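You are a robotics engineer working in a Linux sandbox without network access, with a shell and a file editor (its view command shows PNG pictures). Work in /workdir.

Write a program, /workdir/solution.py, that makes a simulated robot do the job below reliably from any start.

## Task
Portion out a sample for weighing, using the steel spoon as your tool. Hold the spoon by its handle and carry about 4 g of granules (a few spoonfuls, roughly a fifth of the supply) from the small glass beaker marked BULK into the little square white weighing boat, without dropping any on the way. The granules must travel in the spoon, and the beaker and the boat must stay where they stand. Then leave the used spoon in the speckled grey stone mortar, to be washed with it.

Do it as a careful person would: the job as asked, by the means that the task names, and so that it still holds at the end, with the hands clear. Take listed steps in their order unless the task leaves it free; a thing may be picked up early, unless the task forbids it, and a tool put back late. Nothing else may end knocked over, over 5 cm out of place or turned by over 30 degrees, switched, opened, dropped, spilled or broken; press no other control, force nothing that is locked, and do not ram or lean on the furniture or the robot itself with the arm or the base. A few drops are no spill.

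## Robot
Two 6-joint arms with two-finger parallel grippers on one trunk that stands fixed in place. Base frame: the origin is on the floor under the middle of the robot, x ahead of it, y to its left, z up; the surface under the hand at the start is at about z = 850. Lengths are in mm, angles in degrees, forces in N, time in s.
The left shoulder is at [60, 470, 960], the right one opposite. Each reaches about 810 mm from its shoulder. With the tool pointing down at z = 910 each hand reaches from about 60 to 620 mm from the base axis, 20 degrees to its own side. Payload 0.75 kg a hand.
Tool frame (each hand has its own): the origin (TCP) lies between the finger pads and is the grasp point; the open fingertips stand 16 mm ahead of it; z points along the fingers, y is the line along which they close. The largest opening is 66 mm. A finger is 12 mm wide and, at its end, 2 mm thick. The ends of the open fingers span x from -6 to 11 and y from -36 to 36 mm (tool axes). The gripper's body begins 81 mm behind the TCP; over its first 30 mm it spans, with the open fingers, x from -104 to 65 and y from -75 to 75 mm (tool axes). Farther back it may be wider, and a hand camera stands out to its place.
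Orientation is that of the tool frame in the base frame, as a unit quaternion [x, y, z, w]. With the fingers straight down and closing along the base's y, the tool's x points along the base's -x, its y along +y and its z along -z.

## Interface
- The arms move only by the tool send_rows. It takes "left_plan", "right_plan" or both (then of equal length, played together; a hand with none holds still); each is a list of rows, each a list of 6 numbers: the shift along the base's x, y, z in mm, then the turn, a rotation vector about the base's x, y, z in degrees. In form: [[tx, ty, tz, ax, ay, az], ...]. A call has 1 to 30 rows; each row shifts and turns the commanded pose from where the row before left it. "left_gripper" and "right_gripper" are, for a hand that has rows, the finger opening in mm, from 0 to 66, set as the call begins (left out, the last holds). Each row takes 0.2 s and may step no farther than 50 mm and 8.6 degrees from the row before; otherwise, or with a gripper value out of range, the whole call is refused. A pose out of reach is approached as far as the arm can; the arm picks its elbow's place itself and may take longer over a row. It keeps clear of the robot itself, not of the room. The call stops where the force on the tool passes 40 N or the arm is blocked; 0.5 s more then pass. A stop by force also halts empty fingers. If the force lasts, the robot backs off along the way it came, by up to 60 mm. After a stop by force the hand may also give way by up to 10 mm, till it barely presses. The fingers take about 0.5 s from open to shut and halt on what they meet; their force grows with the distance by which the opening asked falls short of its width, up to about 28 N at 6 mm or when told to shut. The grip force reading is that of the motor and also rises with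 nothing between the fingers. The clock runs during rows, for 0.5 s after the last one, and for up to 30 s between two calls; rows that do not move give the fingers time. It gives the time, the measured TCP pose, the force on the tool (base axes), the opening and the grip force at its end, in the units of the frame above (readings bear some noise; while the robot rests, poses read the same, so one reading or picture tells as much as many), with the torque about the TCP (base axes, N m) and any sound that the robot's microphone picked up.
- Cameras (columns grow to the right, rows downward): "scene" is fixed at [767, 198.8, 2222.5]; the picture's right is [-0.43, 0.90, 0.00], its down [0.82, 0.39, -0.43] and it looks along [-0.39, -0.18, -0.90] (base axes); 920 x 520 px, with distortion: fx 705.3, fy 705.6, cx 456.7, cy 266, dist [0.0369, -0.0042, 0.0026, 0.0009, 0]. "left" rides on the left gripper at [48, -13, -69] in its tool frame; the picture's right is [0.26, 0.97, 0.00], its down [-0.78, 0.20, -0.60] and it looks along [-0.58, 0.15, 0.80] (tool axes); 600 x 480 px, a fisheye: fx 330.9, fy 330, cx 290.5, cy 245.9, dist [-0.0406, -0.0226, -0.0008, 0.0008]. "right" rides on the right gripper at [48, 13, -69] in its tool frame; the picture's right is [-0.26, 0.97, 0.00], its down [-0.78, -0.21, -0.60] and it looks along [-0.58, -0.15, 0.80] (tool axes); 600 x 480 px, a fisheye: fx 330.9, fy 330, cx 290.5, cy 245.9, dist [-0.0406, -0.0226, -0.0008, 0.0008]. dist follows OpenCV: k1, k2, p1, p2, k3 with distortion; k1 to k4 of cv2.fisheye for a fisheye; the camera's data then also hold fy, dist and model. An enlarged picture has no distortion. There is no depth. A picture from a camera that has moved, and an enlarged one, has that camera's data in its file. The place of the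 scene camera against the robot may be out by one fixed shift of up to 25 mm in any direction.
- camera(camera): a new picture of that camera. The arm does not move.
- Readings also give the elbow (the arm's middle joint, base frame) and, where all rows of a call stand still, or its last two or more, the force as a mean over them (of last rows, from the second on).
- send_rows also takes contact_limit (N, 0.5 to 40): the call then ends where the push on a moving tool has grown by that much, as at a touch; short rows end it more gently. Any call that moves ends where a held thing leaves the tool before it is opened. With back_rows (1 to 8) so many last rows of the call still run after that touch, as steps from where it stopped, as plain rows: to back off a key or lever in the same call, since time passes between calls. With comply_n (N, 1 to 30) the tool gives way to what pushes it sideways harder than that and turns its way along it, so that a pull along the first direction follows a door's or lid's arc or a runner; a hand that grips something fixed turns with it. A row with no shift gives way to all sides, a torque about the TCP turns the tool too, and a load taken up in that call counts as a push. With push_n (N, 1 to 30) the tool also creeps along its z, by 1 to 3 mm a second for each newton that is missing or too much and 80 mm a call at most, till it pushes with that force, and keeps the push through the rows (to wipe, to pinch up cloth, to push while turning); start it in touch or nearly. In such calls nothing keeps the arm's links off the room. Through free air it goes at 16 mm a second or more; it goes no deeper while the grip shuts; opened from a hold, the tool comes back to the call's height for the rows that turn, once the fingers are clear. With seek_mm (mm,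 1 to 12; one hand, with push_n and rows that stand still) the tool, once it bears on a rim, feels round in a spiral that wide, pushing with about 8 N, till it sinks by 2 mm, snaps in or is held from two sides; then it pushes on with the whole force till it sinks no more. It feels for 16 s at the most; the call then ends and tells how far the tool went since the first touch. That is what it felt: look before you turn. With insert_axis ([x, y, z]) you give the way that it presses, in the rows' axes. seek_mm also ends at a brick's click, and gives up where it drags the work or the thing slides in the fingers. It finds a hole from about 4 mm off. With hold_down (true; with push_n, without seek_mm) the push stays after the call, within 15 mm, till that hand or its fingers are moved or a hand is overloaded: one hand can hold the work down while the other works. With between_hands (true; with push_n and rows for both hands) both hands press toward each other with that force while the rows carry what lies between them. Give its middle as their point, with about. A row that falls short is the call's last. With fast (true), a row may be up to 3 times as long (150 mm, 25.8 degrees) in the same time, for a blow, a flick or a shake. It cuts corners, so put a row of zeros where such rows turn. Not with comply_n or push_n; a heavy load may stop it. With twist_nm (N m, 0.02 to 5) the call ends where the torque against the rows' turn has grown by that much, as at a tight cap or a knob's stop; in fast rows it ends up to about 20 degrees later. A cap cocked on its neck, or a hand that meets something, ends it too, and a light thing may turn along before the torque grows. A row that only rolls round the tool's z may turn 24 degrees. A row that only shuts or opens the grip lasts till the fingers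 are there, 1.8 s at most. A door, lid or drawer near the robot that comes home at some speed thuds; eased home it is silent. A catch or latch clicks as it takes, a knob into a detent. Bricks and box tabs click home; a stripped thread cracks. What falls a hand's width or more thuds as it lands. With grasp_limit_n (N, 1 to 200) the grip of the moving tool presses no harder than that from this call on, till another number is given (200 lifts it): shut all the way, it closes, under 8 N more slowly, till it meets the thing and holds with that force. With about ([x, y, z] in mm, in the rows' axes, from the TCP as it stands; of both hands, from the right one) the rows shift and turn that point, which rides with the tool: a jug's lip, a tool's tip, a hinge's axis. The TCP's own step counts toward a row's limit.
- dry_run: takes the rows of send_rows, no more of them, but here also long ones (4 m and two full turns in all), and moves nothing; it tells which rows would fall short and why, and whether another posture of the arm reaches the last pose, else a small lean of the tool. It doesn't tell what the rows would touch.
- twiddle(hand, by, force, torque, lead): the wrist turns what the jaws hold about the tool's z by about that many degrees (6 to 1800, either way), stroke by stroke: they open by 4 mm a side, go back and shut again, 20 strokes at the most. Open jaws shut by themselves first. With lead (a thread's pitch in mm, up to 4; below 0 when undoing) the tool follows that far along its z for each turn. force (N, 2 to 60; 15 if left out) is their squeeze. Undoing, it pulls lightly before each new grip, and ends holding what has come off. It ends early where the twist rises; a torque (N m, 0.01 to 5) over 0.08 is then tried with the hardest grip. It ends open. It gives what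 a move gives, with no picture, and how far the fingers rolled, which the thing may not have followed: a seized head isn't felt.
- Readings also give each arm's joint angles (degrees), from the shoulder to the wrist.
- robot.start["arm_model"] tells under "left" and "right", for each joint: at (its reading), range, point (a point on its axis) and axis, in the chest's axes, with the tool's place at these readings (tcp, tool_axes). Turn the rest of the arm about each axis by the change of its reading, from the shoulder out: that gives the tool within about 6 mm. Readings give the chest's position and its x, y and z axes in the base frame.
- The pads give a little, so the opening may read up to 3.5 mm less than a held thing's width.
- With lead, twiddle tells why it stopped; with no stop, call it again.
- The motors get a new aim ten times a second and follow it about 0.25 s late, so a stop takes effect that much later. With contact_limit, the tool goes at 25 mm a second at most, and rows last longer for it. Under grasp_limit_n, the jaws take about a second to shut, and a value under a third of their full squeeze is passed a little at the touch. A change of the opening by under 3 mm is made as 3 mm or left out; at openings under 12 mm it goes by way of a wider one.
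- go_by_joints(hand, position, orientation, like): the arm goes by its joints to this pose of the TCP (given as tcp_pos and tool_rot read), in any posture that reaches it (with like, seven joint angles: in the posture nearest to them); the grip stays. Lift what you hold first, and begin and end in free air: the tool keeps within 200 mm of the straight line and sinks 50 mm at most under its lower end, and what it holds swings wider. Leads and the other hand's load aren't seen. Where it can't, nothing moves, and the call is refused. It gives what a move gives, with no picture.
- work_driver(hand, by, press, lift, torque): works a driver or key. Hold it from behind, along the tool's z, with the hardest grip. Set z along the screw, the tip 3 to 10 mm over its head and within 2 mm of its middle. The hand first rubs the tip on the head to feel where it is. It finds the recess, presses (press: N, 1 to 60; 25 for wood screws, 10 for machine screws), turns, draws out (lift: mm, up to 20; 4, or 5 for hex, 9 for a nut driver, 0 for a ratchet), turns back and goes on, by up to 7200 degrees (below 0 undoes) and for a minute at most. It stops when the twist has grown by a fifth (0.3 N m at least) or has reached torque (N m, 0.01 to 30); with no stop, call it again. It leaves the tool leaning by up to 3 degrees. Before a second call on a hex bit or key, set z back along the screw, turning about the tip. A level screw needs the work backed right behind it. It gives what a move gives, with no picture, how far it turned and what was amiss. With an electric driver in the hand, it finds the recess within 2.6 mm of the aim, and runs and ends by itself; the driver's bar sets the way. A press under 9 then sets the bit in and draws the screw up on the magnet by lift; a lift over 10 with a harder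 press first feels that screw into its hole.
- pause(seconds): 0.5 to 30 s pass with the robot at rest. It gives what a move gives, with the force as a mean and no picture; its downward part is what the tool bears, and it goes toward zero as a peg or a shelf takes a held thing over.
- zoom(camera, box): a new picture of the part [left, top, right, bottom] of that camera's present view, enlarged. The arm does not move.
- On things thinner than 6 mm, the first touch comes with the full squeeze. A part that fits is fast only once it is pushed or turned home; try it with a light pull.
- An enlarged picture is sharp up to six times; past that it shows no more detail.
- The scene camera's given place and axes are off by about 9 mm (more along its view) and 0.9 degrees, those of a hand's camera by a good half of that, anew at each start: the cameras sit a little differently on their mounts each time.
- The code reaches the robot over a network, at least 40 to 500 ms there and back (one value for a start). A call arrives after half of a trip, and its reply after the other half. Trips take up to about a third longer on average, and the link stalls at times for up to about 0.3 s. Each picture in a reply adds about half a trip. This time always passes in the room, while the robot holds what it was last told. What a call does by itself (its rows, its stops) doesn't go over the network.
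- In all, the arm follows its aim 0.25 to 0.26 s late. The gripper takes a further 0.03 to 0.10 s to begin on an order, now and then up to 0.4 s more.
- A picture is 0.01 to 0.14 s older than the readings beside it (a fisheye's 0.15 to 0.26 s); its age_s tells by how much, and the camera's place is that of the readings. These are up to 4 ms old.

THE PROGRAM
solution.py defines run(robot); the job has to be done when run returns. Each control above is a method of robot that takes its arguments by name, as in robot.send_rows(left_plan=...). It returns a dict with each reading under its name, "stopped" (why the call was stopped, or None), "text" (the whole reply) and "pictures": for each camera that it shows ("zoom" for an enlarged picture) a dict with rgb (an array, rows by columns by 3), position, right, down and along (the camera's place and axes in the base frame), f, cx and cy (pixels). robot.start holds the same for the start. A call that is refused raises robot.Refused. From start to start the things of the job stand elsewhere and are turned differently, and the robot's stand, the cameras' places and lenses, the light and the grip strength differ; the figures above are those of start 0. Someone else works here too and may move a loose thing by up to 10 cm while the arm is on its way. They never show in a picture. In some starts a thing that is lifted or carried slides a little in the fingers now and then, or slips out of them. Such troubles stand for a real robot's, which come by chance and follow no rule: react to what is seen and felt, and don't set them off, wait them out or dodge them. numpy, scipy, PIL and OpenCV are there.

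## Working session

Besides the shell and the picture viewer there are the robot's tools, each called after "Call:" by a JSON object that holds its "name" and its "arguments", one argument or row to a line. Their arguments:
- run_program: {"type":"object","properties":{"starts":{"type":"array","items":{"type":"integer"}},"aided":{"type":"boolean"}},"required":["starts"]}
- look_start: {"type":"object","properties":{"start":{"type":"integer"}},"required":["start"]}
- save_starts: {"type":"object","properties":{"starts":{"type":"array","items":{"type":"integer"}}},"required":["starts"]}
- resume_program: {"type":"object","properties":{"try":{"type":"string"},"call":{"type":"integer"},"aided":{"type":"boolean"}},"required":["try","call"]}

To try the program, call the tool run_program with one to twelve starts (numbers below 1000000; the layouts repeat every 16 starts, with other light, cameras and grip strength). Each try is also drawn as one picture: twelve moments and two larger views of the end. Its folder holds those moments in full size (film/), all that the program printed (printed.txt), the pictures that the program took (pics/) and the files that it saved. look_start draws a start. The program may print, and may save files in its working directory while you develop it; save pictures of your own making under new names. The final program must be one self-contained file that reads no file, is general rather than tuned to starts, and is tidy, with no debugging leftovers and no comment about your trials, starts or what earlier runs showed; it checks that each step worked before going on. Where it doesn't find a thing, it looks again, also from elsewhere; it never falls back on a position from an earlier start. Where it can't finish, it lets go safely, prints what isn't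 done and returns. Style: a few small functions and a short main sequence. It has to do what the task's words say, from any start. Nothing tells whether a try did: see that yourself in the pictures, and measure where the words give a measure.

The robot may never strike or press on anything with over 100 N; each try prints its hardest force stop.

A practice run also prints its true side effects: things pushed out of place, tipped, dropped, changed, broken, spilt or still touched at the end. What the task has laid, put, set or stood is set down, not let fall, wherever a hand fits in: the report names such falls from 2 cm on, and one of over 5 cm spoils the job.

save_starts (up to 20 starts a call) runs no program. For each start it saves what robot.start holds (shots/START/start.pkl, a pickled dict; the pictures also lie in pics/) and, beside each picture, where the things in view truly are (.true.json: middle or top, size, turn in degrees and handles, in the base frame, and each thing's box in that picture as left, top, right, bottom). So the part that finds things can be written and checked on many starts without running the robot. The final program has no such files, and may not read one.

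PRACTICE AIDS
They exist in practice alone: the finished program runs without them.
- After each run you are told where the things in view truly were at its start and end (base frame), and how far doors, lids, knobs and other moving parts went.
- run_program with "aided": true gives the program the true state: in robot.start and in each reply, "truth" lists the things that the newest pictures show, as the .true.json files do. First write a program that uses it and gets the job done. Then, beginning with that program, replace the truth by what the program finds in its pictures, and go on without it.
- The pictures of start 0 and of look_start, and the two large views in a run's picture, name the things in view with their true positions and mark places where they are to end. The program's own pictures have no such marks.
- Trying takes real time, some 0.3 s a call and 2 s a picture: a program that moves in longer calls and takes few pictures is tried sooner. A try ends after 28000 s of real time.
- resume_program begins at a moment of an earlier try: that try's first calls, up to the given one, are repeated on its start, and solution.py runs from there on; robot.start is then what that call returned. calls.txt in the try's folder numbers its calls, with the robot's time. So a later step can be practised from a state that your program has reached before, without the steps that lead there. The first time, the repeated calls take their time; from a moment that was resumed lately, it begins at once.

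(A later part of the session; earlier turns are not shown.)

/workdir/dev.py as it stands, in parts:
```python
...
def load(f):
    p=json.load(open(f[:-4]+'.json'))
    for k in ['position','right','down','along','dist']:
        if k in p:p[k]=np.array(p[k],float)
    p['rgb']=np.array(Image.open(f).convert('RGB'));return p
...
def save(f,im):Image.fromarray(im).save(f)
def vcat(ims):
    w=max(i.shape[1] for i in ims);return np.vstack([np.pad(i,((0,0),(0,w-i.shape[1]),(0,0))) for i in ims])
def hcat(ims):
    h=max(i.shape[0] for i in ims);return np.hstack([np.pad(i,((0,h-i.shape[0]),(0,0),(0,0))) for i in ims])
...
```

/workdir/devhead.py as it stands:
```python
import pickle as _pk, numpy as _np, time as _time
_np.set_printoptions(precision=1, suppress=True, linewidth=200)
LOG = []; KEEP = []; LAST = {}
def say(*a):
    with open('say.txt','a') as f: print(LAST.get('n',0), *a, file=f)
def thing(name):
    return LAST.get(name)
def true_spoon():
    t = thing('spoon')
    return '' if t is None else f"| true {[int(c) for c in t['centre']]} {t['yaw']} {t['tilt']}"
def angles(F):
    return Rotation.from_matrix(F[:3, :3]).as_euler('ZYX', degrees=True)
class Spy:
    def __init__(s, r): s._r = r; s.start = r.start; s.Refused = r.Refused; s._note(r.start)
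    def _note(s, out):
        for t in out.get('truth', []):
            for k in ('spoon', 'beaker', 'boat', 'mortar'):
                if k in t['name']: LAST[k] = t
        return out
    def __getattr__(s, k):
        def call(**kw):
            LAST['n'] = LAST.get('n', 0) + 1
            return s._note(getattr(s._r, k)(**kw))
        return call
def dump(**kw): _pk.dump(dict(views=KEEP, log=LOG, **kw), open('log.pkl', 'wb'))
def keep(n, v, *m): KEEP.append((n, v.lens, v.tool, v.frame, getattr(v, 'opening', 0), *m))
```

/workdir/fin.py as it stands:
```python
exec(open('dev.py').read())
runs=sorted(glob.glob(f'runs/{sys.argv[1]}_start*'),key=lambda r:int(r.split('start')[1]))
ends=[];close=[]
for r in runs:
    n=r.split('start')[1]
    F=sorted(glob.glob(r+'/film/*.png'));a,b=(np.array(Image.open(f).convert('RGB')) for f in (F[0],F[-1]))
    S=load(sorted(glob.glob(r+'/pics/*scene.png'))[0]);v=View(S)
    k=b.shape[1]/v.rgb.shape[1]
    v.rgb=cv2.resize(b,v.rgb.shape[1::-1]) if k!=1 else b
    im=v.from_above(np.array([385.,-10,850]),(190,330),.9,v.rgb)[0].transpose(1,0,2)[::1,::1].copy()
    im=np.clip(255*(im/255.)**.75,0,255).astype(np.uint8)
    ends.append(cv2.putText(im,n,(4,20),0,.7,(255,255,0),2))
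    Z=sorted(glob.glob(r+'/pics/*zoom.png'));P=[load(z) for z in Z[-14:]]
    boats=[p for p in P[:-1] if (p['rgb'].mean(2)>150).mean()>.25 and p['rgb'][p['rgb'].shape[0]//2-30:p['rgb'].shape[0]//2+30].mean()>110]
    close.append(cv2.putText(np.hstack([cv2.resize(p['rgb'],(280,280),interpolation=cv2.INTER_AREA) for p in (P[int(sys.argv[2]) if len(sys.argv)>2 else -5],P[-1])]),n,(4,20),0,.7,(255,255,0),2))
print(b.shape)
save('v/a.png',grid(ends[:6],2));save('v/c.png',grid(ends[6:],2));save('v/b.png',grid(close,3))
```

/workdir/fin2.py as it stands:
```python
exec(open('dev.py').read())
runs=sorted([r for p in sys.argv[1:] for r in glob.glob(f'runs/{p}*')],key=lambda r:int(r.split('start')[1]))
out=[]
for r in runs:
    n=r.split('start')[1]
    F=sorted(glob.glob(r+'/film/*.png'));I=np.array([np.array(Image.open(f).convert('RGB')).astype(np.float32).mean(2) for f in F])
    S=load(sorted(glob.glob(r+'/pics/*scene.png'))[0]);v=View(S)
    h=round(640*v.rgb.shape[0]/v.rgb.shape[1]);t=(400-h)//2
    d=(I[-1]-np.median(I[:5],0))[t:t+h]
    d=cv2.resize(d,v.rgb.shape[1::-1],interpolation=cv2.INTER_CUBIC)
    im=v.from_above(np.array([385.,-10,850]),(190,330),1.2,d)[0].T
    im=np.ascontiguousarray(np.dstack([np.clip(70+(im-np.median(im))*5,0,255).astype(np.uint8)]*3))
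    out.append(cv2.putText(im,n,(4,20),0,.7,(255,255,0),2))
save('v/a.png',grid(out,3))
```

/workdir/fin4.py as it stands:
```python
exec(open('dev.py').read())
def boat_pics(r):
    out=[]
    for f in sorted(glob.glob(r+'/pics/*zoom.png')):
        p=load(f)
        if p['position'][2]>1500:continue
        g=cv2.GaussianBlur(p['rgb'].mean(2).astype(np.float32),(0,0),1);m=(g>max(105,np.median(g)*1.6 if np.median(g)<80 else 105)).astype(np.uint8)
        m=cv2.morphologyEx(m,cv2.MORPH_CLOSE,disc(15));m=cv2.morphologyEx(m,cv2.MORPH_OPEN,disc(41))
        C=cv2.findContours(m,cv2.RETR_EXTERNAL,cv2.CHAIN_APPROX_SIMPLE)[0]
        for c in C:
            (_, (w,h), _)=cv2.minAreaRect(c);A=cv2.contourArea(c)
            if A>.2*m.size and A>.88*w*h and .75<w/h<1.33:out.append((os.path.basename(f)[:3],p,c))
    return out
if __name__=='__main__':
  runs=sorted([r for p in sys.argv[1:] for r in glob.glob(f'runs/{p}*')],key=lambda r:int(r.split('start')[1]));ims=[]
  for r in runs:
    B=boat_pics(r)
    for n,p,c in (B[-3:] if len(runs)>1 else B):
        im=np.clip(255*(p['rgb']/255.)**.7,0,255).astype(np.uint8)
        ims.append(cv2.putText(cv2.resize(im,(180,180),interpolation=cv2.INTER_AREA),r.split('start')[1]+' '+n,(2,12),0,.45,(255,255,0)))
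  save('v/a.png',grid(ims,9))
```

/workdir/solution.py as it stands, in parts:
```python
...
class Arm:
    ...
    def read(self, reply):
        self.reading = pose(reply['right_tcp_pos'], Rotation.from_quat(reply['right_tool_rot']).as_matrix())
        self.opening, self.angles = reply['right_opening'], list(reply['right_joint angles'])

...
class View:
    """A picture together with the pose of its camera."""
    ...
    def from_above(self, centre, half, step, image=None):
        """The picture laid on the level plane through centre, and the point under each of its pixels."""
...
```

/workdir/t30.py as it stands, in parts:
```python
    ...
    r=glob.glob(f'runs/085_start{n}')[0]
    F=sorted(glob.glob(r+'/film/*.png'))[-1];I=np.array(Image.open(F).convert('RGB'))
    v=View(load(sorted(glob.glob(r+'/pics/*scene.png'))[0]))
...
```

Call:
{"name": "run_program", "arguments": {
  "starts": [50000,50003,50004,50005,50006,50008,50009,50010,50012,50013,50014,50015]
}}

```text
start 50000: the program ran to its end; ended at 720 s after 329 calls; force stops 0; side effects: none; picture: runs/097_start50000/film.png
truly, at the start (base frame, mm): sampling spoon middle [358.0, -390.0, 857.0], turned 176.0 degrees; beaker middle [429.0, -215.0, 886.0], turned -27.0 degrees; weighing boat middle [374.0, -35.0, 858.0], turned 178.0 degrees; mortar middle [368.0, 181.0, 895.0], turned -114.0 degrees; granulate jar cap middle [548.0, -500.0, 927.0], turned -96.0 degrees
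truly, at the end (base frame, mm): sampling spoon middle [393.0, 148.0, 930.0], turned 127.0 degrees; beaker middle [425.0, -201.0, 886.0], turned -26.0 degrees; weighing boat middle [374.0, -35.0, 858.0], turned 178.0 degrees; mortar middle [368.0, 181.0, 895.0], turned -114.0 degrees; bench towel middle [371.0, 698.0, 851.0], its own corners [[250.0, 849.0, 852.0], [258.0, 551.0, 852.0], [482.0, 552.0, 851.0], [473.0, 849.0, 851.0]], 100% lying open; granulate jar cap middle [548.0, -500.0, 927.0], turned -96.0 degrees; blister pouch middle [578.0, 520.0, 854.0], turned -96.0 degrees; blister pouch middle [578.0, 630.0, 854.0], turned -91.0 degrees; granulate jar middle [548.0, -500.0, 891.0], turned -96.0 degrees; release card middle [518.0, -720.0, 851.0], turned -86.0 degrees; blister pouch middle [578.0, 740.0, 854.0], turned -86.0 degrees
truly, parts that move: prep bench fourth drawer slides from 0 (shut) to 380 (open) mm: 0 at the start, 0 to 0 on the way, 0 at the end; prep bench third top drawer slides from 0 (shut) to 380 (open) mm: 0 at the start, 0 to 0 on the way, 0 at the end
the boat holds about 0.0 g
the boat holds about 1.6 g
the boat holds about 2.2 g
the boat holds about 2.9 g
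the boat holds about 3.1 g
the boat holds about 3.3 g
the boat holds about 3.6 g
the boat holds about 3.6 g
the boat holds about 3.8 g

start 50003: the program ran to its end; ended at 354 s after 161 calls; force stops 1, the hardest at 40 N; side effects: none; picture: runs/097_start50003/film.png
truly, at the start (base frame, mm): sampling spoon middle [282.0, -270.0, 857.0], turned 113.0 degrees; beaker middle [294.0, -87.0, 886.0], turned -141.0 degrees; weighing boat middle [404.0, 27.0, 858.0], turned -18.0 degrees; mortar middle [413.0, 256.0, 895.0], turned -80.0 degrees; granulate jar cap middle [548.0, -350.0, 927.0], turned -96.0 degrees; granulate jar middle [548.0, -350.0, 891.0], turned -96.0 degrees
truly, at the end (base frame, mm): sampling spoon middle [419.0, 216.0, 929.0], turned 86.0 degrees; beaker middle [292.0, -81.0, 886.0], turned -139.0 degrees; weighing boat middle [404.0, 27.0, 858.0], turned -18.0 degrees; mortar middle [413.0, 256.0, 895.0], turned -80.0 degrees; marker pen middle [418.0, -770.0, 859.0], turned -60.0 degrees; release card middle [518.0, -570.0, 851.0], turned -86.0 degrees; blister pouch middle [579.0, 670.0, 854.0], turned -96.0 degrees; bench towel middle [371.0, 848.0, 851.0], its own corners [[250.0, 999.0, 852.0], [259.0, 701.0, 852.0], [482.0, 702.0, 851.0], [474.0, 998.0, 851.0]], 100% lying open; granulate jar cap middle [548.0, -350.0, 927.0], turned -96.0 degrees; blister pouch middle [579.0, 780.0, 854.0], turned -91.0 degrees; granulate jar middle [548.0, -350.0, 891.0], turned -96.0 degrees
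truly, parts that move: prep bench fourth drawer slides from 0 (shut) to 380 (open) mm: 0 at the start, 0 to 0 on the way, 0 at the end
the boat holds about 0.0 g
the boat holds about 1.8 g
the boat holds about 3.2 g
the boat holds about 4.0 g

start 50004: the program ran to its end; ended at 470 s after 223 calls; force stops 0; side effects: none; picture: runs/097_start50004/film.png
truly, at the start (base frame, mm): sampling spoon middle [353.0, -270.0, 857.0], turned -111.0 degrees; beaker middle [398.0, -120.0, 886.0], turned 49.0 degrees; weighing boat middle [431.0, 67.0, 858.0], turned 102.0 degrees; mortar middle [353.0, 249.0, 895.0], turned 60.0 degrees; granulate jar cap middle [548.0, -350.0, 927.0], turned -96.0 degrees; granulate jar middle [548.0, -350.0, 891.0], turned -96.0 degrees
truly, at the end (base frame, mm): sampling spoon middle [365.0, 231.0, 921.0], turned 104.0 degrees; beaker middle [395.0, -113.0, 886.0], turned 47.0 degrees; weighing boat middle [431.0, 67.0, 858.0], turned 102.0 degrees; mortar middle [353.0, 249.0, 895.0], turned 60.0 degrees; marker pen middle [418.0, -770.0, 859.0], turned -60.0 degrees; release card middle [518.0, -570.0, 851.0], turned -86.0 degrees; blister pouch middle [579.0, 670.0, 854.0], turned -96.0 degrees; bench towel middle [371.0, 848.0, 851.0], its own corners [[250.0, 999.0, 852.0], [259.0, 701.0, 852.0], [482.0, 702.0, 851.0], [474.0, 998.0, 851.0]], 100% lying open; granulate jar cap middle [548.0, -350.0, 927.0], turned -96.0 degrees; granulate jar middle [548.0, -350.0, 891.0], turned -96.0 degrees; blister pouch middle [579.0, 780.0, 854.0], turned -91.0 degrees
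truly, parts that move: prep bench fourth drawer slides from 0 (shut) to 380 (open) mm: 0 at the start, 0 to 0 on the way, 0 at the end
the boat holds about 0.0 g
the boat holds about 1.6 g
the boat holds about 2.5 g
the boat holds about 3.3 g
the boat holds about 3.7 g

start 50005: the program ran to its end; ended at 490 s after 232 calls; force stops 0; side effects: none; picture: runs/097_start50005/film.png
truly, at the start (base frame, mm): sampling spoon middle [394.0, -388.0, 857.0], turned -53.0 degrees; beaker middle [455.0, -244.0, 886.0], turned -120.0 degrees; weighing boat middle [342.0, -161.0, 858.0], turned -73.0 degrees; mortar middle [428.0, 158.0, 895.0], turned 131.0 degrees; bench towel middle [371.0, 698.0, 851.0], its own corners [[250.0, 849.0, 852.0], [258.0, 551.0, 852.0], [482.0, 552.0, 851.0], [473.0, 849.0, 851.0]], 100% lying open; granulate jar cap middle [548.0, -500.0, 927.0], turned -96.0 degrees; blister pouch middle [578.0, 520.0, 854.0], turned -96.0 degrees; granulate jar middle [548.0, -500.0, 891.0], turned -96.0 degrees; blister pouch middle [578.0, 630.0, 854.0], turned -91.0 degrees
truly, at the end (base frame, mm): sampling spoon middle [445.0, 145.0, 920.0], turned 126.0 degrees; beaker middle [453.0, -243.0, 886.0], turned -119.0 degrees; weighing boat middle [342.0, -161.0, 858.0], turned -73.0 degrees; mortar middle [428.0, 158.0, 895.0], turned 131.0 degrees; bench towel middle [371.0, 698.0, 851.0], its own corners [[250.0, 849.0, 852.0], [258.0, 551.0, 852.0], [482.0, 552.0, 851.0], [473.0, 849.0, 851.0]], 100% lying open; granulate jar cap middle [548.0, -500.0, 927.0], turned -96.0 degrees; granulate jar middle [548.0, -500.0, 891.0], turned -96.0 degrees; blister pouch middle [578.0, 520.0, 854.0], turned -96.0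 degrees; blister pouch middle [578.0, 630.0, 854.0], turned -91.0 degrees; release card middle [518.0, -720.0, 851.0], turned -86.0 degrees; blister pouch middle [578.0, 740.0, 854.0], turned -86.0 degrees
the boat holds about 0.0 g
the boat holds about 1.5 g
the boat holds about 2.1 g
the boat holds about 2.8 g
the boat holds about 3.5 g
the boat holds about 3.7 g

start 50006: the program ran to its end; ended at 440 s after 223 calls; force stops 0; side effects: none; picture: runs/097_start50006/film.png
truly, at the start (base frame, mm): sampling spoon middle [323.0, -188.0, 857.0], turned -88.0 degrees; beaker middle [430.0, -141.0, 886.0], turned -179.0 degrees; weighing boat middle [341.0, -57.0, 858.0], turned 114.0 degrees; mortar middle [375.0, 126.0, 895.0], turned 1.0 degrees; granulate jar cap middle [548.0, -450.0, 927.0], turned -96.0 degrees; granulate jar middle [548.0, -450.0, 891.0], turned -96.0 degrees
truly, at the end (base frame, mm): sampling spoon middle [388.0, 106.0, 921.0], turned 110.0 degrees; beaker middle [429.0, -142.0, 886.0], turned -176.0 degrees; weighing boat middle [341.0, -57.0, 858.0], turned 114.0 degrees; mortar middle [375.0, 126.0, 895.0], turned 1.0 degrees; bench towel middle [371.0, 748.0, 851.0], its own corners [[250.0, 899.0, 852.0], [259.0, 601.0, 852.0], [482.0, 602.0, 851.0], [474.0, 898.0, 851.0]], 100% lying open; granulate jar cap middle [548.0, -450.0, 927.0], turned -96.0 degrees; blister pouch middle [579.0, 570.0, 854.0], turned -96.0 degrees; granulate jar middle [548.0, -450.0, 891.0], turned -96.0 degrees; release card middle [518.0, -670.0, 851.0], turned -86.0 degrees; blister pouch middle [579.0, 680.0, 854.0], turned -91.0 degrees
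the boat holds about 0.0 g
the boat holds about 1.0 g
the boat holds about 2.4 g
the boat holds about 3.0 g
the boat holds about 4.0 g

start 50008: the program ran to its end; ended at 412 s after 204 calls; force stops 0; side effects: none; picture: runs/097_start50008/film.png
truly, at the start (base frame, mm): sampling spoon middle [341.0, -200.0, 857.0], turned 107.0 degrees; beaker middle [447.0, -77.0, 886.0], turned -154.0 degrees; weighing boat middle [321.0, 52.0, 858.0], turned -70.0 degrees; mortar middle [323.0, 266.0, 895.0], turned 101.0 degrees
truly, at the end (base frame, mm): sampling spoon middle [347.0, 233.0, 930.0], turned 122.0 degrees; beaker middle [443.0, -73.0, 886.0], turned -156.0 degrees; weighing boat middle [321.0, 52.0, 858.0], turned -70.0 degrees; mortar middle [323.0, 266.0, 895.0], turned 101.0 degrees; bench towel middle [371.0, 798.0, 851.0], its own corners [[250.0, 949.0, 852.0], [258.0, 651.0, 852.0], [482.0, 652.0, 851.0], [473.0, 949.0, 851.0]], 100% lying open; blister pouch middle [578.0, 620.0, 854.0], turned -96.0 degrees; release card middle [518.0, -620.0, 851.0], turned -86.0 degrees; granulate jar cap middle [548.0, -400.0, 927.0], turned -96.0 degrees; blister pouch middle [578.0, 730.0, 854.0], turned -91.0 degrees; granulate jar middle [548.0, -400.0, 891.0], turned -96.0 degrees
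truly, parts that move: prep bench fourth drawer slides from 0 (shut) to 380 (open) mm: 0 at the start, 0 to 0 on the way, 0 at the end
the boat holds about 0.0 g
the boat holds about 1.6 g
the boat holds about 2.3 g
the boat holds about 3.2 g
the boat holds about 3.9 g

start 50009: the program ran to its end; ended at 581 s after 280 calls; force stops 0; side effects: none; picture: runs/097_start50009/film.png
truly, at the start (base frame, mm): sampling spoon middle [476.0, -339.0, 857.0], turned 146.0 degrees; beaker middle [440.0, -68.0, 886.0], turned -62.0 degrees; weighing boat middle [284.0, -41.0, 858.0], turned 152.0 degrees; mortar middle [325.0, 215.0, 895.0], turned -122.0 degrees; granulate jar cap middle [548.0, -450.0, 927.0], turned -96.0 degrees; granulate jar middle [548.0, -450.0, 891.0], turned -96.0 degrees
truly, at the end (base frame, mm): sampling spoon middle [340.0, 178.0, 928.0], turned 108.0 degrees; beaker middle [435.0, -65.0, 886.0], turned -63.0 degrees; weighing boat middle [284.0, -41.0, 858.0], turned 152.0 degrees; mortar middle [325.0, 215.0, 895.0], turned -122.0 degrees; bench towel middle [371.0, 748.0, 851.0], its own corners [[250.0, 899.0, 852.0], [258.0, 601.0, 852.0], [482.0, 602.0, 851.0], [473.0, 899.0, 851.0]], 100% lying open; granulate jar cap middle [548.0, -450.0, 927.0], turned -96.0 degrees; blister pouch middle [578.0, 570.0, 854.0], turned -96.0 degrees; blister pouch middle [578.0, 680.0, 854.0], turned -91.0 degrees; release card middle [518.0, -670.0, 851.0], turned -86.0 degrees; granulate jar middle [548.0, -450.0, 891.0], turned -96.0 degrees; blister pouch middle [578.0, 790.0, 854.0], turned -86.0 degrees
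truly, parts that move: prep bench fourth drawer slides from 0 (shut) to 380 (open) mm: 0 at the start, 0 to 0 on the way, 0 at the end; prep bench third top drawer slides from 0 (shut) to 380 (open) mm: 0 at the start, 0 to 0 on the way, 0 at the end
the boat holds about 0.0 g
the boat holds about 1.5 g
the boat holds about 2.6 g
the boat holds about 3.3 g
the boat holds about 3.5 g
the boat holds about 3.8 g

start 50010: the program ran to its end; ended at 385 s after 167 calls; force stops 0; side effects: none; picture: runs/097_start50010/film.png
truly, at the start (base frame, mm): sampling spoon middle [373.0, -271.0, 857.0], turned 117.0 degrees; beaker middle [320.0, -94.0, 886.0], turned 47.0 degrees; weighing boat middle [420.0, -50.0, 858.0], turned -59.0 degrees; mortar middle [440.0, 225.0, 895.0], turned -55.0 degrees; granulate jar cap middle [548.0, -450.0, 927.0], turned -96.0 degrees; granulate jar middle [548.0, -450.0, 891.0], turned -96.0 degrees
truly, at the end (base frame, mm): sampling spoon middle [449.0, 189.0, 927.0], turned 97.0 degrees; beaker middle [317.0, -90.0, 886.0], turned 47.0 degrees; weighing boat middle [420.0, -50.0, 858.0], turned -59.0 degrees; mortar middle [440.0, 225.0, 895.0], turned -55.0 degrees; bench towel middle [371.0, 748.0, 851.0], its own corners [[250.0, 899.0, 852.0], [258.0, 601.0, 852.0], [482.0, 602.0, 851.0], [473.0, 899.0, 851.0]], 100% lying open; blister pouch middle [578.0, 570.0, 854.0], turned -96.0 degrees; granulate jar middle [548.0, -450.0, 891.0], turned -96.0 degrees; blister pouch middle [578.0, 680.0, 854.0], turned -91.0 degrees; release card middle [518.0, -670.0, 851.0], turned -86.0 degrees; blister pouch middle [578.0, 790.0, 854.0], turned -86.0 degrees
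truly, parts that move: prep bench fourth drawer slides from 0 (shut) to 380 (open) mm: 0 at the start, 0 to 0 on the way, 0 at the end
the boat holds about 0.0 g
the boat holds about 2.0 g
the boat holds about 3.1 g
the boat holds about 3.7 g

start 50012: the program ran to its end; ended at 612 s after 234 calls; force stops 0; side effects: none; picture: runs/097_start50012/film.png
truly, at the start (base frame, mm): sampling spoon middle [381.0, -347.0, 857.0], turned 167.0 degrees; beaker middle [331.0, -251.0, 886.0], turned -83.0 degrees; weighing boat middle [379.0, -38.0, 858.0], turned -69.0 degrees; mortar middle [410.0, 92.0, 895.0], turned 1.0 degrees; blister pouch middle [578.0, 520.0, 854.0], turned -96.0 degrees; bench towel middle [371.0, 698.0, 851.0], its own corners [[250.0, 849.0, 852.0], [258.0, 551.0, 852.0], [482.0, 552.0, 851.0], [473.0, 849.0, 851.0]], 100% lying open; blister pouch middle [578.0, 630.0, 854.0], turned -91.0 degrees; granulate jar cap middle [548.0, -500.0, 927.0], turned -96.0 degrees; granulate jar middle [548.0, -500.0, 891.0], turned -96.0 degrees; blister pouch middle [578.0, 740.0, 854.0], turned -86.0 degrees
truly, at the end (base frame, mm): sampling spoon middle [429.0, 75.0, 922.0], turned 135.0 degrees; beaker middle [329.0, -249.0, 886.0], turned -81.0 degrees; weighing boat middle [379.0, -38.0, 858.0], turned -69.0 degrees; mortar middle [410.0, 92.0, 895.0], turned 1.0 degrees; bench towel middle [371.0, 698.0, 851.0], its own corners [[250.0, 849.0, 852.0], [258.0, 551.0, 852.0], [482.0, 552.0, 851.0], [473.0, 849.0, 851.0]], 100% lying open; granulate jar cap middle [548.0, -500.0, 927.0], turned -96.0 degrees; blister pouch middle [578.0, 520.0, 854.0], turned -96.0 degrees; blister pouch middle [578.0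, 630.0, 854.0], turned -91.0 degrees; granulate jar middle [548.0, -500.0, 891.0], turned -96.0 degrees; release card middle [518.0, -720.0, 851.0], turned -86.0 degrees; blister pouch middle [578.0, 740.0, 854.0], turned -86.0 degrees
truly, parts that move: prep bench fourth drawer slides from 0 (shut) to 380 (open) mm: 0 at the start, 0 to 0 on the way, 0 at the end
the boat holds about 0.0 g
the boat holds about 1.4 g
the boat holds about 2.3 g
the boat holds about 2.9 g
the boat holds about 3.4 g
the boat holds about 4.2 g

start 50013: the program ran to its end; ended at 489 s after 207 calls; force stops 0; side effects: none; picture: runs/097_start50013/film.png
truly, at the start (base frame, mm): sampling spoon middle [314.0, -372.0, 857.0], turned -3.0 degrees; beaker middle [385.0, -235.0, 886.0], turned -160.0 degrees; weighing boat middle [348.0, -4.0, 858.0], turned -105.0 degrees; mortar middle [320.0, 231.0, 895.0], turned -139.0 degrees; bench towel middle [371.0, 698.0, 851.0], its own corners [[250.0, 849.0, 852.0], [258.0, 551.0, 852.0], [482.0, 552.0, 851.0], [473.0, 849.0, 851.0]], 100% lying open; granulate jar cap middle [548.0, -500.0, 927.0], turned -96.0 degrees; blister pouch middle [578.0, 520.0, 854.0], turned -96.0 degrees; granulate jar middle [548.0, -500.0, 891.0], turned -96.0 degrees; blister pouch middle [578.0, 630.0, 854.0], turned -91.0 degrees
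truly, at the end (base frame, mm): sampling spoon middle [345.0, 198.0, 930.0], turned 129.0 degrees; beaker middle [385.0, -233.0, 886.0], turned -162.0 degrees; weighing boat middle [348.0, -4.0, 858.0], turned -105.0 degrees; mortar middle [320.0, 231.0, 895.0], turned -139.0 degrees; bench towel middle [371.0, 698.0, 851.0], its own corners [[250.0, 849.0, 852.0], [258.0, 551.0, 852.0], [482.0, 552.0, 851.0], [473.0, 849.0, 851.0]], 100% lying open; granulate jar cap middle [548.0, -500.0, 927.0], turned -96.0 degrees; blister pouch middle [578.0, 520.0, 854.0], turned -96.0 degrees; blister pouch middle [578.0, 630.0, 854.0], turned -91.0 degrees; granulate jar middle [548.0, -500.0, 891.0], turned -96.0 degrees; release card middle [518.0, -720.0, 851.0], turned -86.0 degrees; blister pouch middle [578.0, 740.0, 854.0], turned -86.0 degrees
truly, parts that move: prep bench fourth drawer slides from 0 (shut) to 380 (open) mm: 0 at the start, 0 to 0 on the way, 0 at the end; prep bench third top drawer slides from 0 (shut) to 380 (open) mm: 0 at the start, 0 to 0 on the way, 0 at the end; prep bench fifth drawer slides from 0 (shut) to 380 (open) mm: 0 at the start, 0 to 0 on the way, 0 at the end
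the boat holds about 0.0 g
the boat holds about 1.2 g
the boat holds about 2.3 g
the boat holds about 3.7 g

start 50014: the program ran to its end; ended at 370 s after 201 calls; force stops 0; side effects: none; picture: runs/097_start50014/film.png
truly, at the start (base frame, mm): sampling spoon middle [391.0, -313.0, 857.0], turned 135.0 degrees; beaker middle [251.0, -85.0, 886.0], turned 162.0 degrees; weighing boat middle [361.0, -31.0, 858.0], turned 33.0 degrees; mortar middle [275.0, 129.0, 895.0], turned 74.0 degrees; granulate jar cap middle [498.0, -450.0, 927.0], turned -96.0 degrees; granulate jar middle [498.0, -450.0, 891.0], turned -96.0 degrees; funnel middle [648.0, 80.0, 912.0], turned -90.0 degrees
truly, at the end (base frame, mm): sampling spoon middle [296.0, 111.0, 923.0], turned 126.0 degrees; beaker middle [250.0, -81.0, 886.0], turned 161.0 degrees; weighing boat middle [361.0, -31.0, 858.0], turned 33.0 degrees; mortar middle [275.0, 129.0, 895.0], turned 74.0 degrees; bench towel middle [321.0, 748.0, 851.0], its own corners [[200.0, 899.0, 852.0], [208.0, 601.0, 852.0], [432.0, 602.0, 851.0], [423.0, 899.0, 851.0]], 100% lying open; granulate jar cap middle [498.0, -450.0, 927.0], turned -96.0 degrees; blister pouch middle [528.0, 570.0, 854.0], turned -96.0 degrees; granulate jar middle [498.0, -450.0, 891.0], turned -96.0 degrees; blister pouch middle [528.0, 680.0, 854.0], turned -91.0 degrees; release card middle [468.0, -670.0, 851.0], turned -86.0 degrees; blister pouch middle [528.0, 790.0, 854.0], turned -86.0 degrees; marker pen middle [368.0, -870.0, 859.0], turned -60.0 degrees
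truly, parts that move: prep bench fourth drawer slides from 0 (shut) to 380 (open) mm: 0 at the start, 0 to 0 on the way, 0 at the end; prep bench third top drawer slides from 0 (shut) to 380 (open) mm: 0 at the start, 0 to 0 on the way, 0 at the end
the boat holds about 0.0 g
the boat holds about 2.5 g
the boat holds about 3.6 g
the boat holds about 4.0 g

start 50015: the program ran to its end; ended at 379 s after 194 calls; force stops 0; side effects: none; picture: runs/097_start50015/film.png
truly, at the start (base frame, mm): sampling spoon middle [351.0, -250.0, 857.0], turned -100.0 degrees; beaker middle [365.0, -127.0, 886.0], turned 75.0 degrees; weighing boat middle [481.0, 36.0, 858.0], turned 80.0 degrees; mortar middle [374.0, 175.0, 895.0], turned 99.0 degrees
truly, at the end (base frame, mm): sampling spoon middle [398.0, 162.0, 922.0], turned 142.0 degrees; beaker middle [365.0, -125.0, 886.0], turned 75.0 degrees; weighing boat middle [481.0, 36.0, 858.0], turned 80.0 degrees; mortar middle [374.0, 175.0, 895.0], turned 99.0 degrees; bench towel middle [421.0, 748.0, 851.0], its own corners [[300.0, 899.0, 852.0], [309.0, 601.0, 852.0], [532.0, 602.0, 851.0], [524.0, 898.0, 851.0]], 100% lying open; granulate jar cap middle [598.0, -450.0, 927.0], turned -96.0 degrees; blister pouch middle [629.0, 570.0, 854.0], turned -96.0 degrees; granulate jar middle [598.0, -450.0, 891.0], turned -96.0 degrees; release card middle [568.0, -670.0, 851.0], turned -86.0 degrees
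truly, parts that move: prep bench fourth drawer slides from 0 (shut) to 380 (open) mm: 0 at the start, 0 to 0 on the way, 0 at the end; prep bench third top drawer slides from 0 (shut) to 380 (open) mm: 0 at the start, 0 to 0 on the way, 0 at the end; prep bench fifth drawer slides from 0 (shut) to 380 (open) mm: 0 at the start, 0 to 0 on the way, 0 at the end
the boat holds about 0.0 g
the boat holds about 1.9 g
the boat holds about 3.0 g
the boat holds about 3.9 g
```

```bash
cd /workdir && (python fin.py 097 && python fin4.py 097 && cp v/a.png v/c.png && python fin2.py 097) 2>&1 | tail -3; grep -n -B3 -A3 go_by_joints runs/097_start50003/calls.txt | tail -8
```

```text
(400, 640, 3)
--
43-43 80.9 s send_rows
44-44 81.8 s send_rows
45-45 82.7 s send_rows
46:46 83.7 s go_by_joints
47-47 85.4 s send_rows
48-48 86.9 s send_rows
49-49 88.6 s send_rows
```

View /workdir/v/b.png

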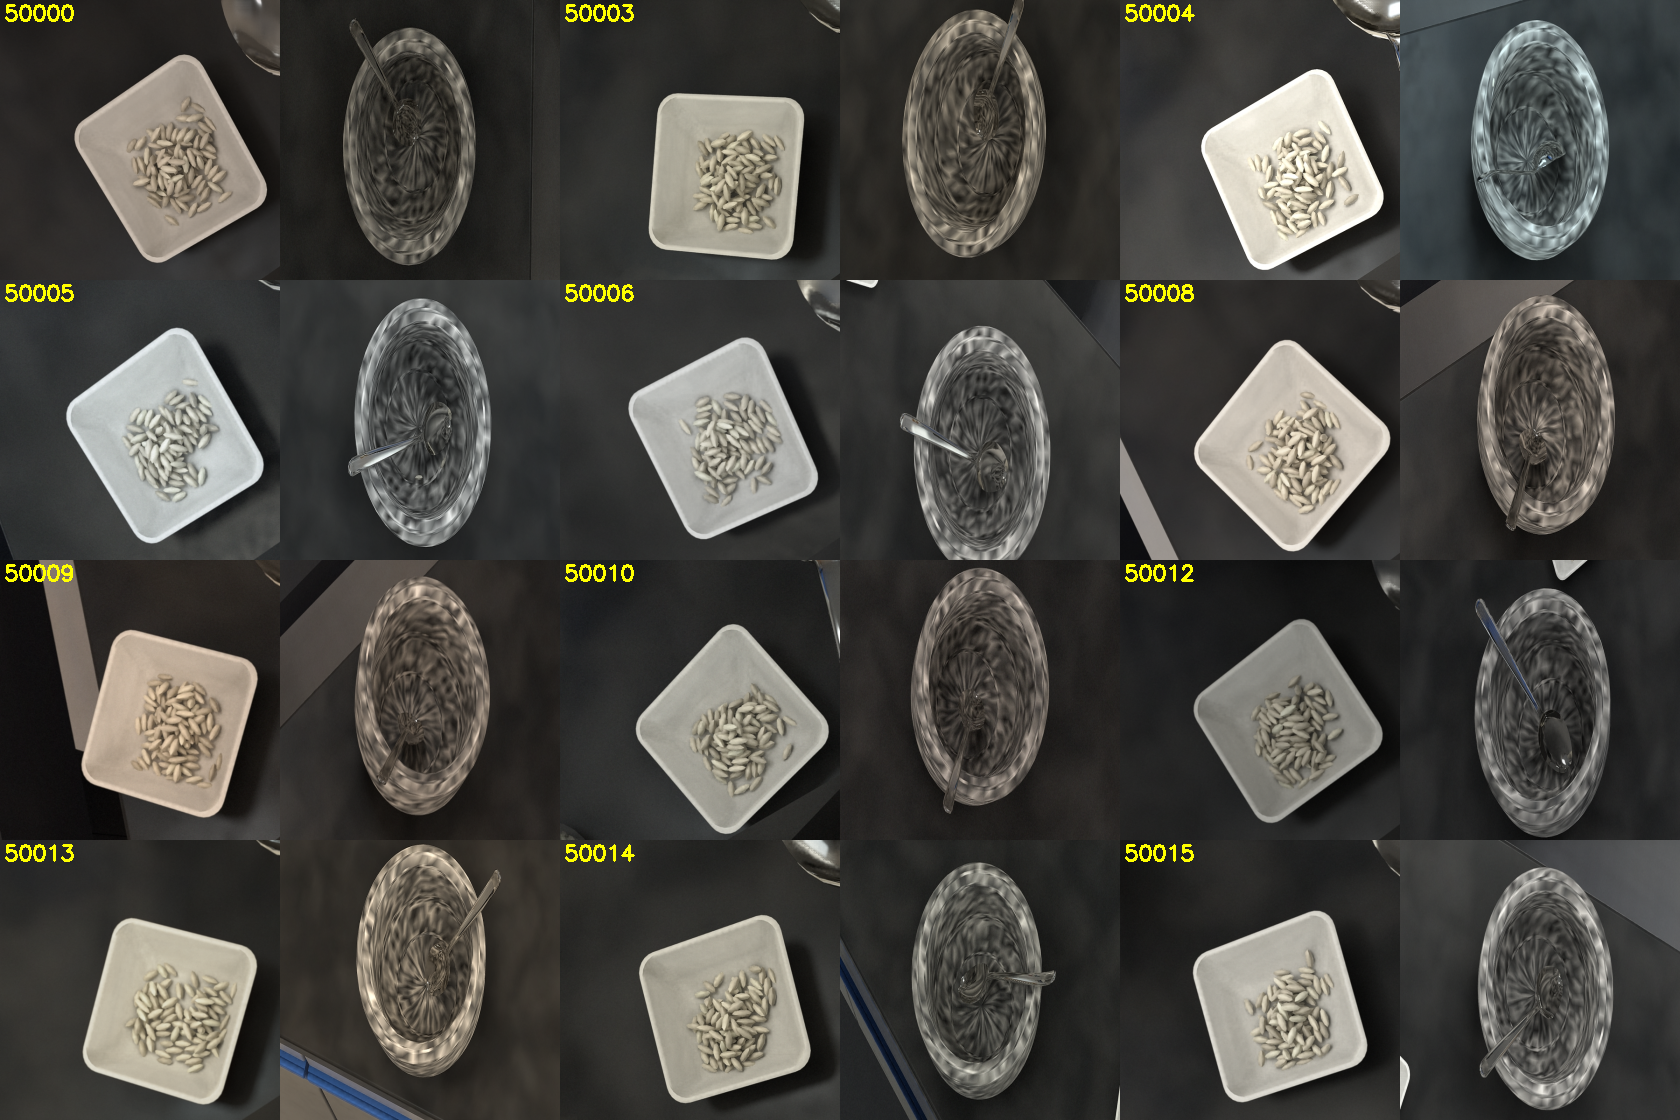

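View /workdir/v/a.png

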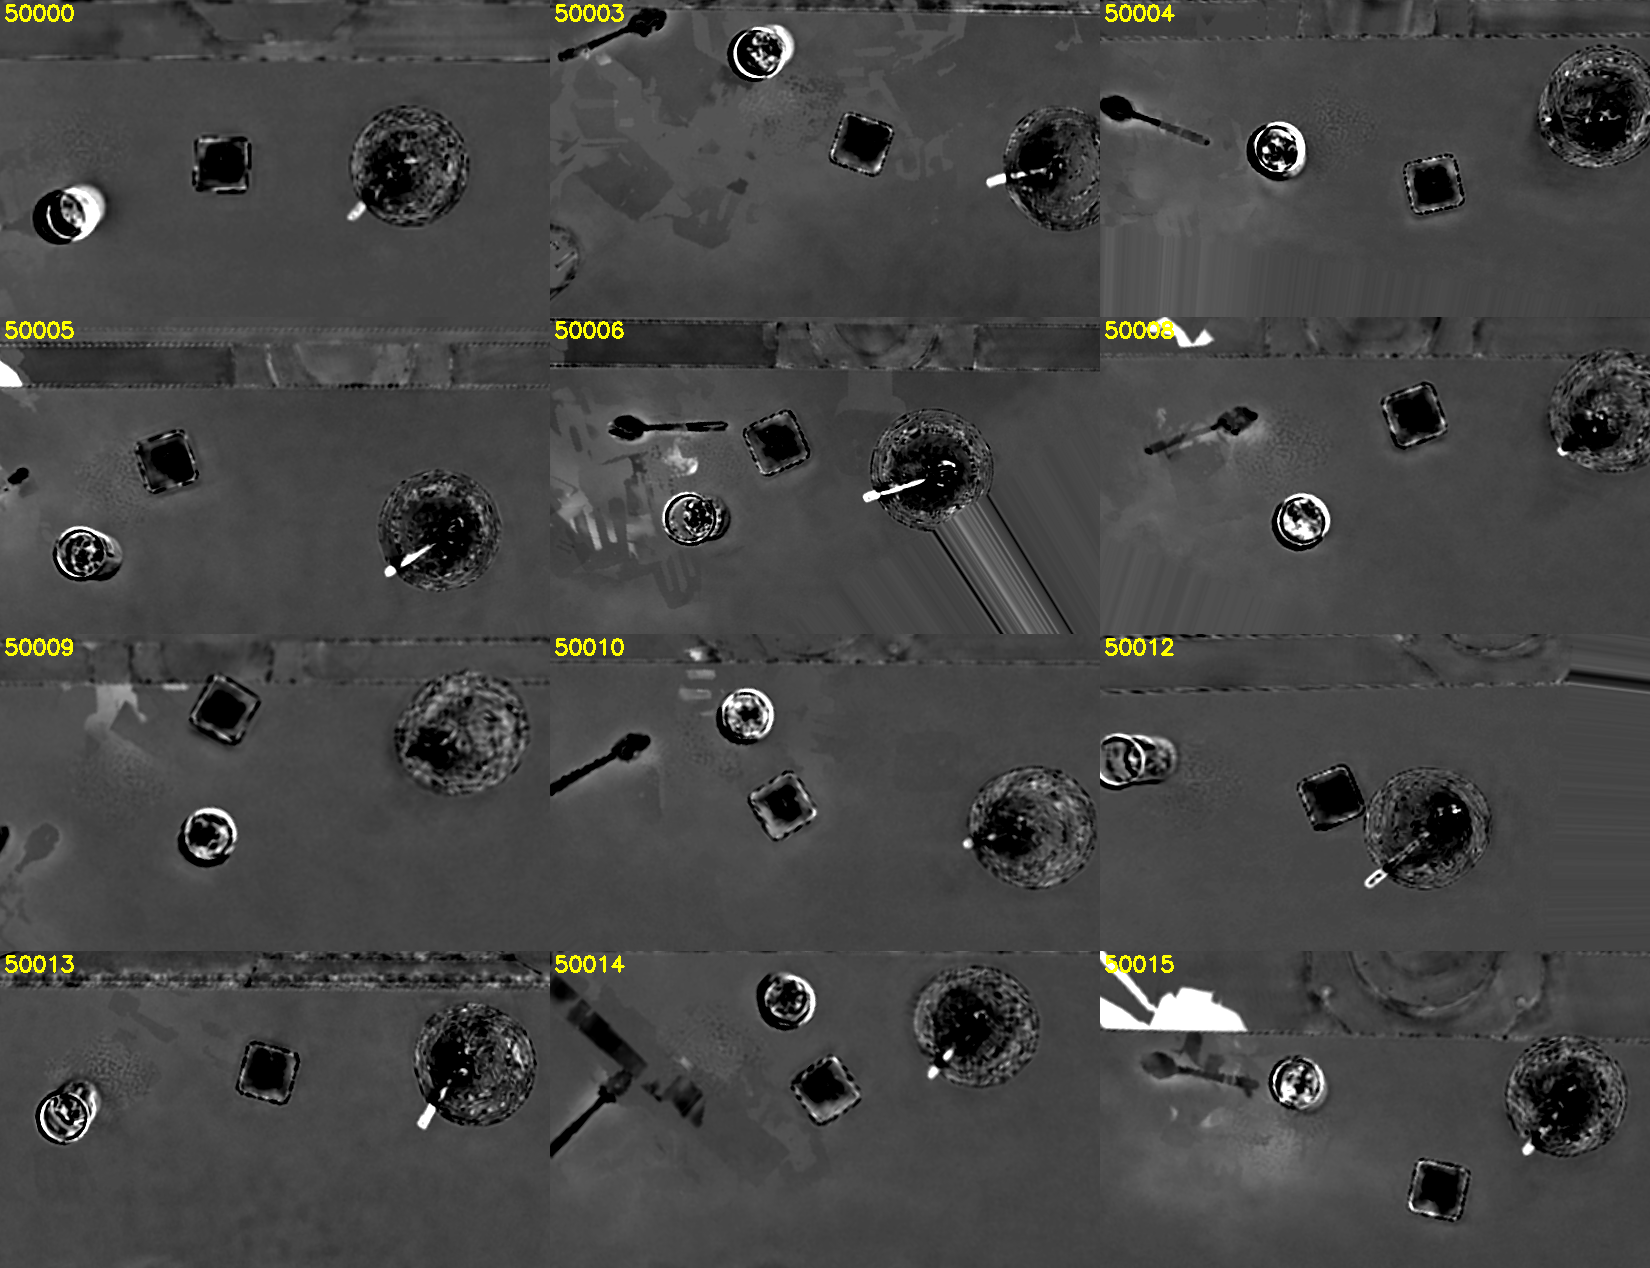

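```bash
cd /workdir && python - <<'E'
exec(open('dev.py').read())
ims=[]
for n in (50006,50014,50015,50009):
    r=f'runs/097_start{n}/';v=View(load(r+'pics/000_scene.png'));h=round(640*v.rgb.shape[0]/v.rgb.shape[1]);t=(400-h)//2
    im=cv2.resize(np.array(Image.open(sorted(glob.glob(r+'film/*.png'))[-1]).convert('RGB'))[t:t+h],v.rgb.shape[1::-1],interpolation=cv2.INTER_CUBIC)
    o=v.from_above(np.array([370.,-120,850]),(130,200),1,im)[0].transpose(1,0,2).copy()
    ims.append(cv2.putText(np.clip(255*(o/255.)**.7,0,255).astype(np.uint8),str(n),(2,14),0,.5,(255,255,0)))
Z=sorted(glob.glob('runs/097_start50005/pics/*zoom.png'))
m=[cv2.resize(load(z)['rgb'],(int(300*load(z)['rgb'].shape[1]/load(z)['rgb'].shape[0]),300)) for z in (Z[0],Z[-3],Z[-1])]
save('v/a.png',vcat([hcat(ims),hcat(m)]))
E
cmp solution.py final_v8.py && grep -n -i -E "#|print\(" solution.py | cut -c1-130; wc -l solution.py; grep -c -E "open\(|pickle|truth" solution.py
```

```text
16:# The spoon in its own frame: origin at the tip, x from the handle to the tip, z up when it lies flat.
77:EASY_ELBOW = 42    # with the elbow straighter than this, the joints' friction may read as a force that stops the arm
78:SAG = np.array([0, 0.16, 0.12, 0.5, 0.3, 0])               # degrees a joint gives for each N m of gravity
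79:FRICTION = np.array([0.15, 0.5, 0.42, 0.2, 0.25, 0.15])    # degrees a joint trails its command
80:DRAG = np.array([0, 0.08, 0, 0, 0, 0])                     # and so many more for each N m
725:# Grasps by preference: the hand's pitch, its heading against the spoon's, and a shift along the handle.
729:# Ways in which the spoon may have moved in the fingers: along its handle, and dipping.
864:# The tip's way through the beaker: ahead of its axis, above the bench, and the spoon's pitch.
869:# Tipped back, the load rolls into the bowl; tipped ahead and lightly shaken, what is loose drops back into the beaker.
872:# The way down into the boat: the height above the lowest place, the pitch, and how far the tipping has got.
874:# Pitches and rolls at which the bowl is empty.
997:BOAT_FLOOR, HEAP_PER_GRAM = -14.0, 1240.0   # mm from the rim; cubic mm of heaped granules
1051:# The mortar's surface: distances from its axis, and heights above the bench.
1126:ENOUGH = 3.65     # grams
1127:HEAP_RISE = 1.2   # mm that the spoon pours higher for each gram in the boat
1135:        print(f'the boat holds about {grams:.1f} g')
1174:            print(f'{step.__name__}: {trouble}')
1178:            print(f'back_off: {trouble}')
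1196:        print('Not done: the boat does not hold about 4 g of granules.')
1198:        print('Not done: the spoon is not in the mortar.')
1198 solution.py
0
```

View /workdir/v/a.png

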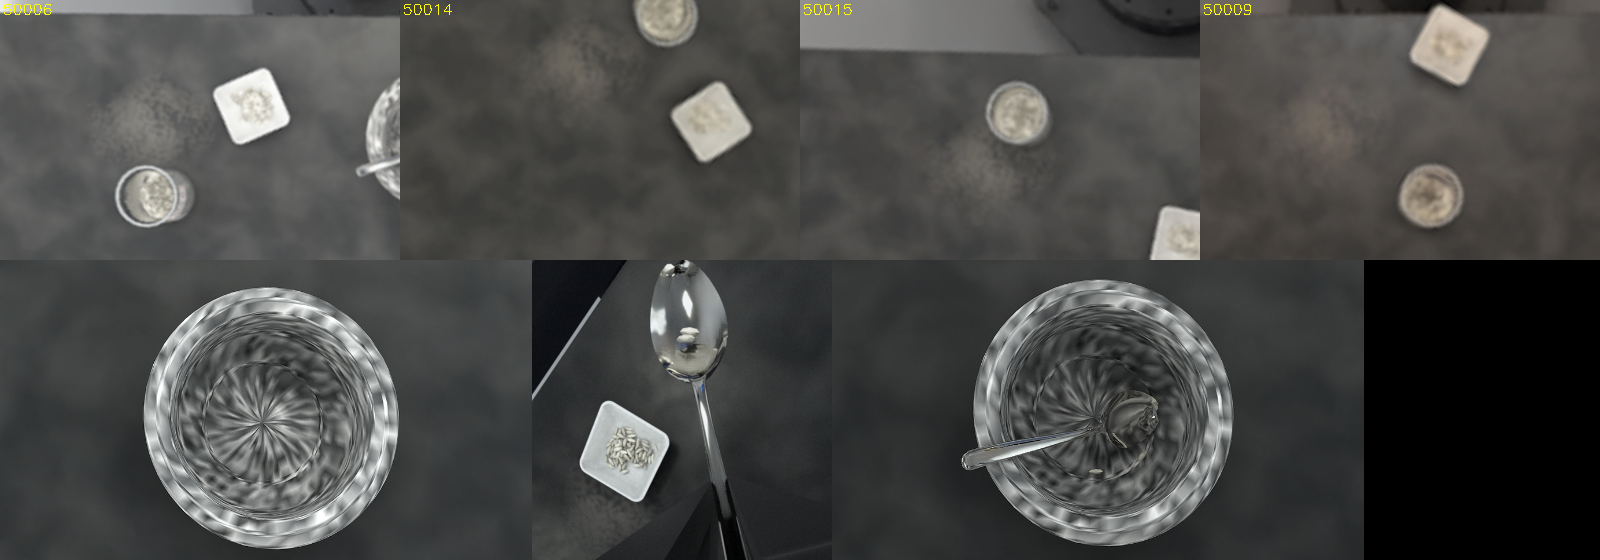

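```bash
cd /workdir && cmp solution.py final_v8.py && echo same && python3 -c "import ast;ast.parse(open('solution.py').read());print('parses')" && wc -l solution.py && grep -nE "open\(|pickle|np\.load|imread|imwrite|\.save\(|truth" solution.py; grep -nE "^(import|from) " solution.py
```

```text
same
parses
1198 solution.py
1:from itertools import product
3:import cv2
4:import numpy as np
5:from scipy.ndimage import gaussian_filter, gaussian_filter1d
6:from scipy.optimize import least_squares
7:from scipy.spatial import cKDTree
8:from scipy.spatial.transform import Rotation
```

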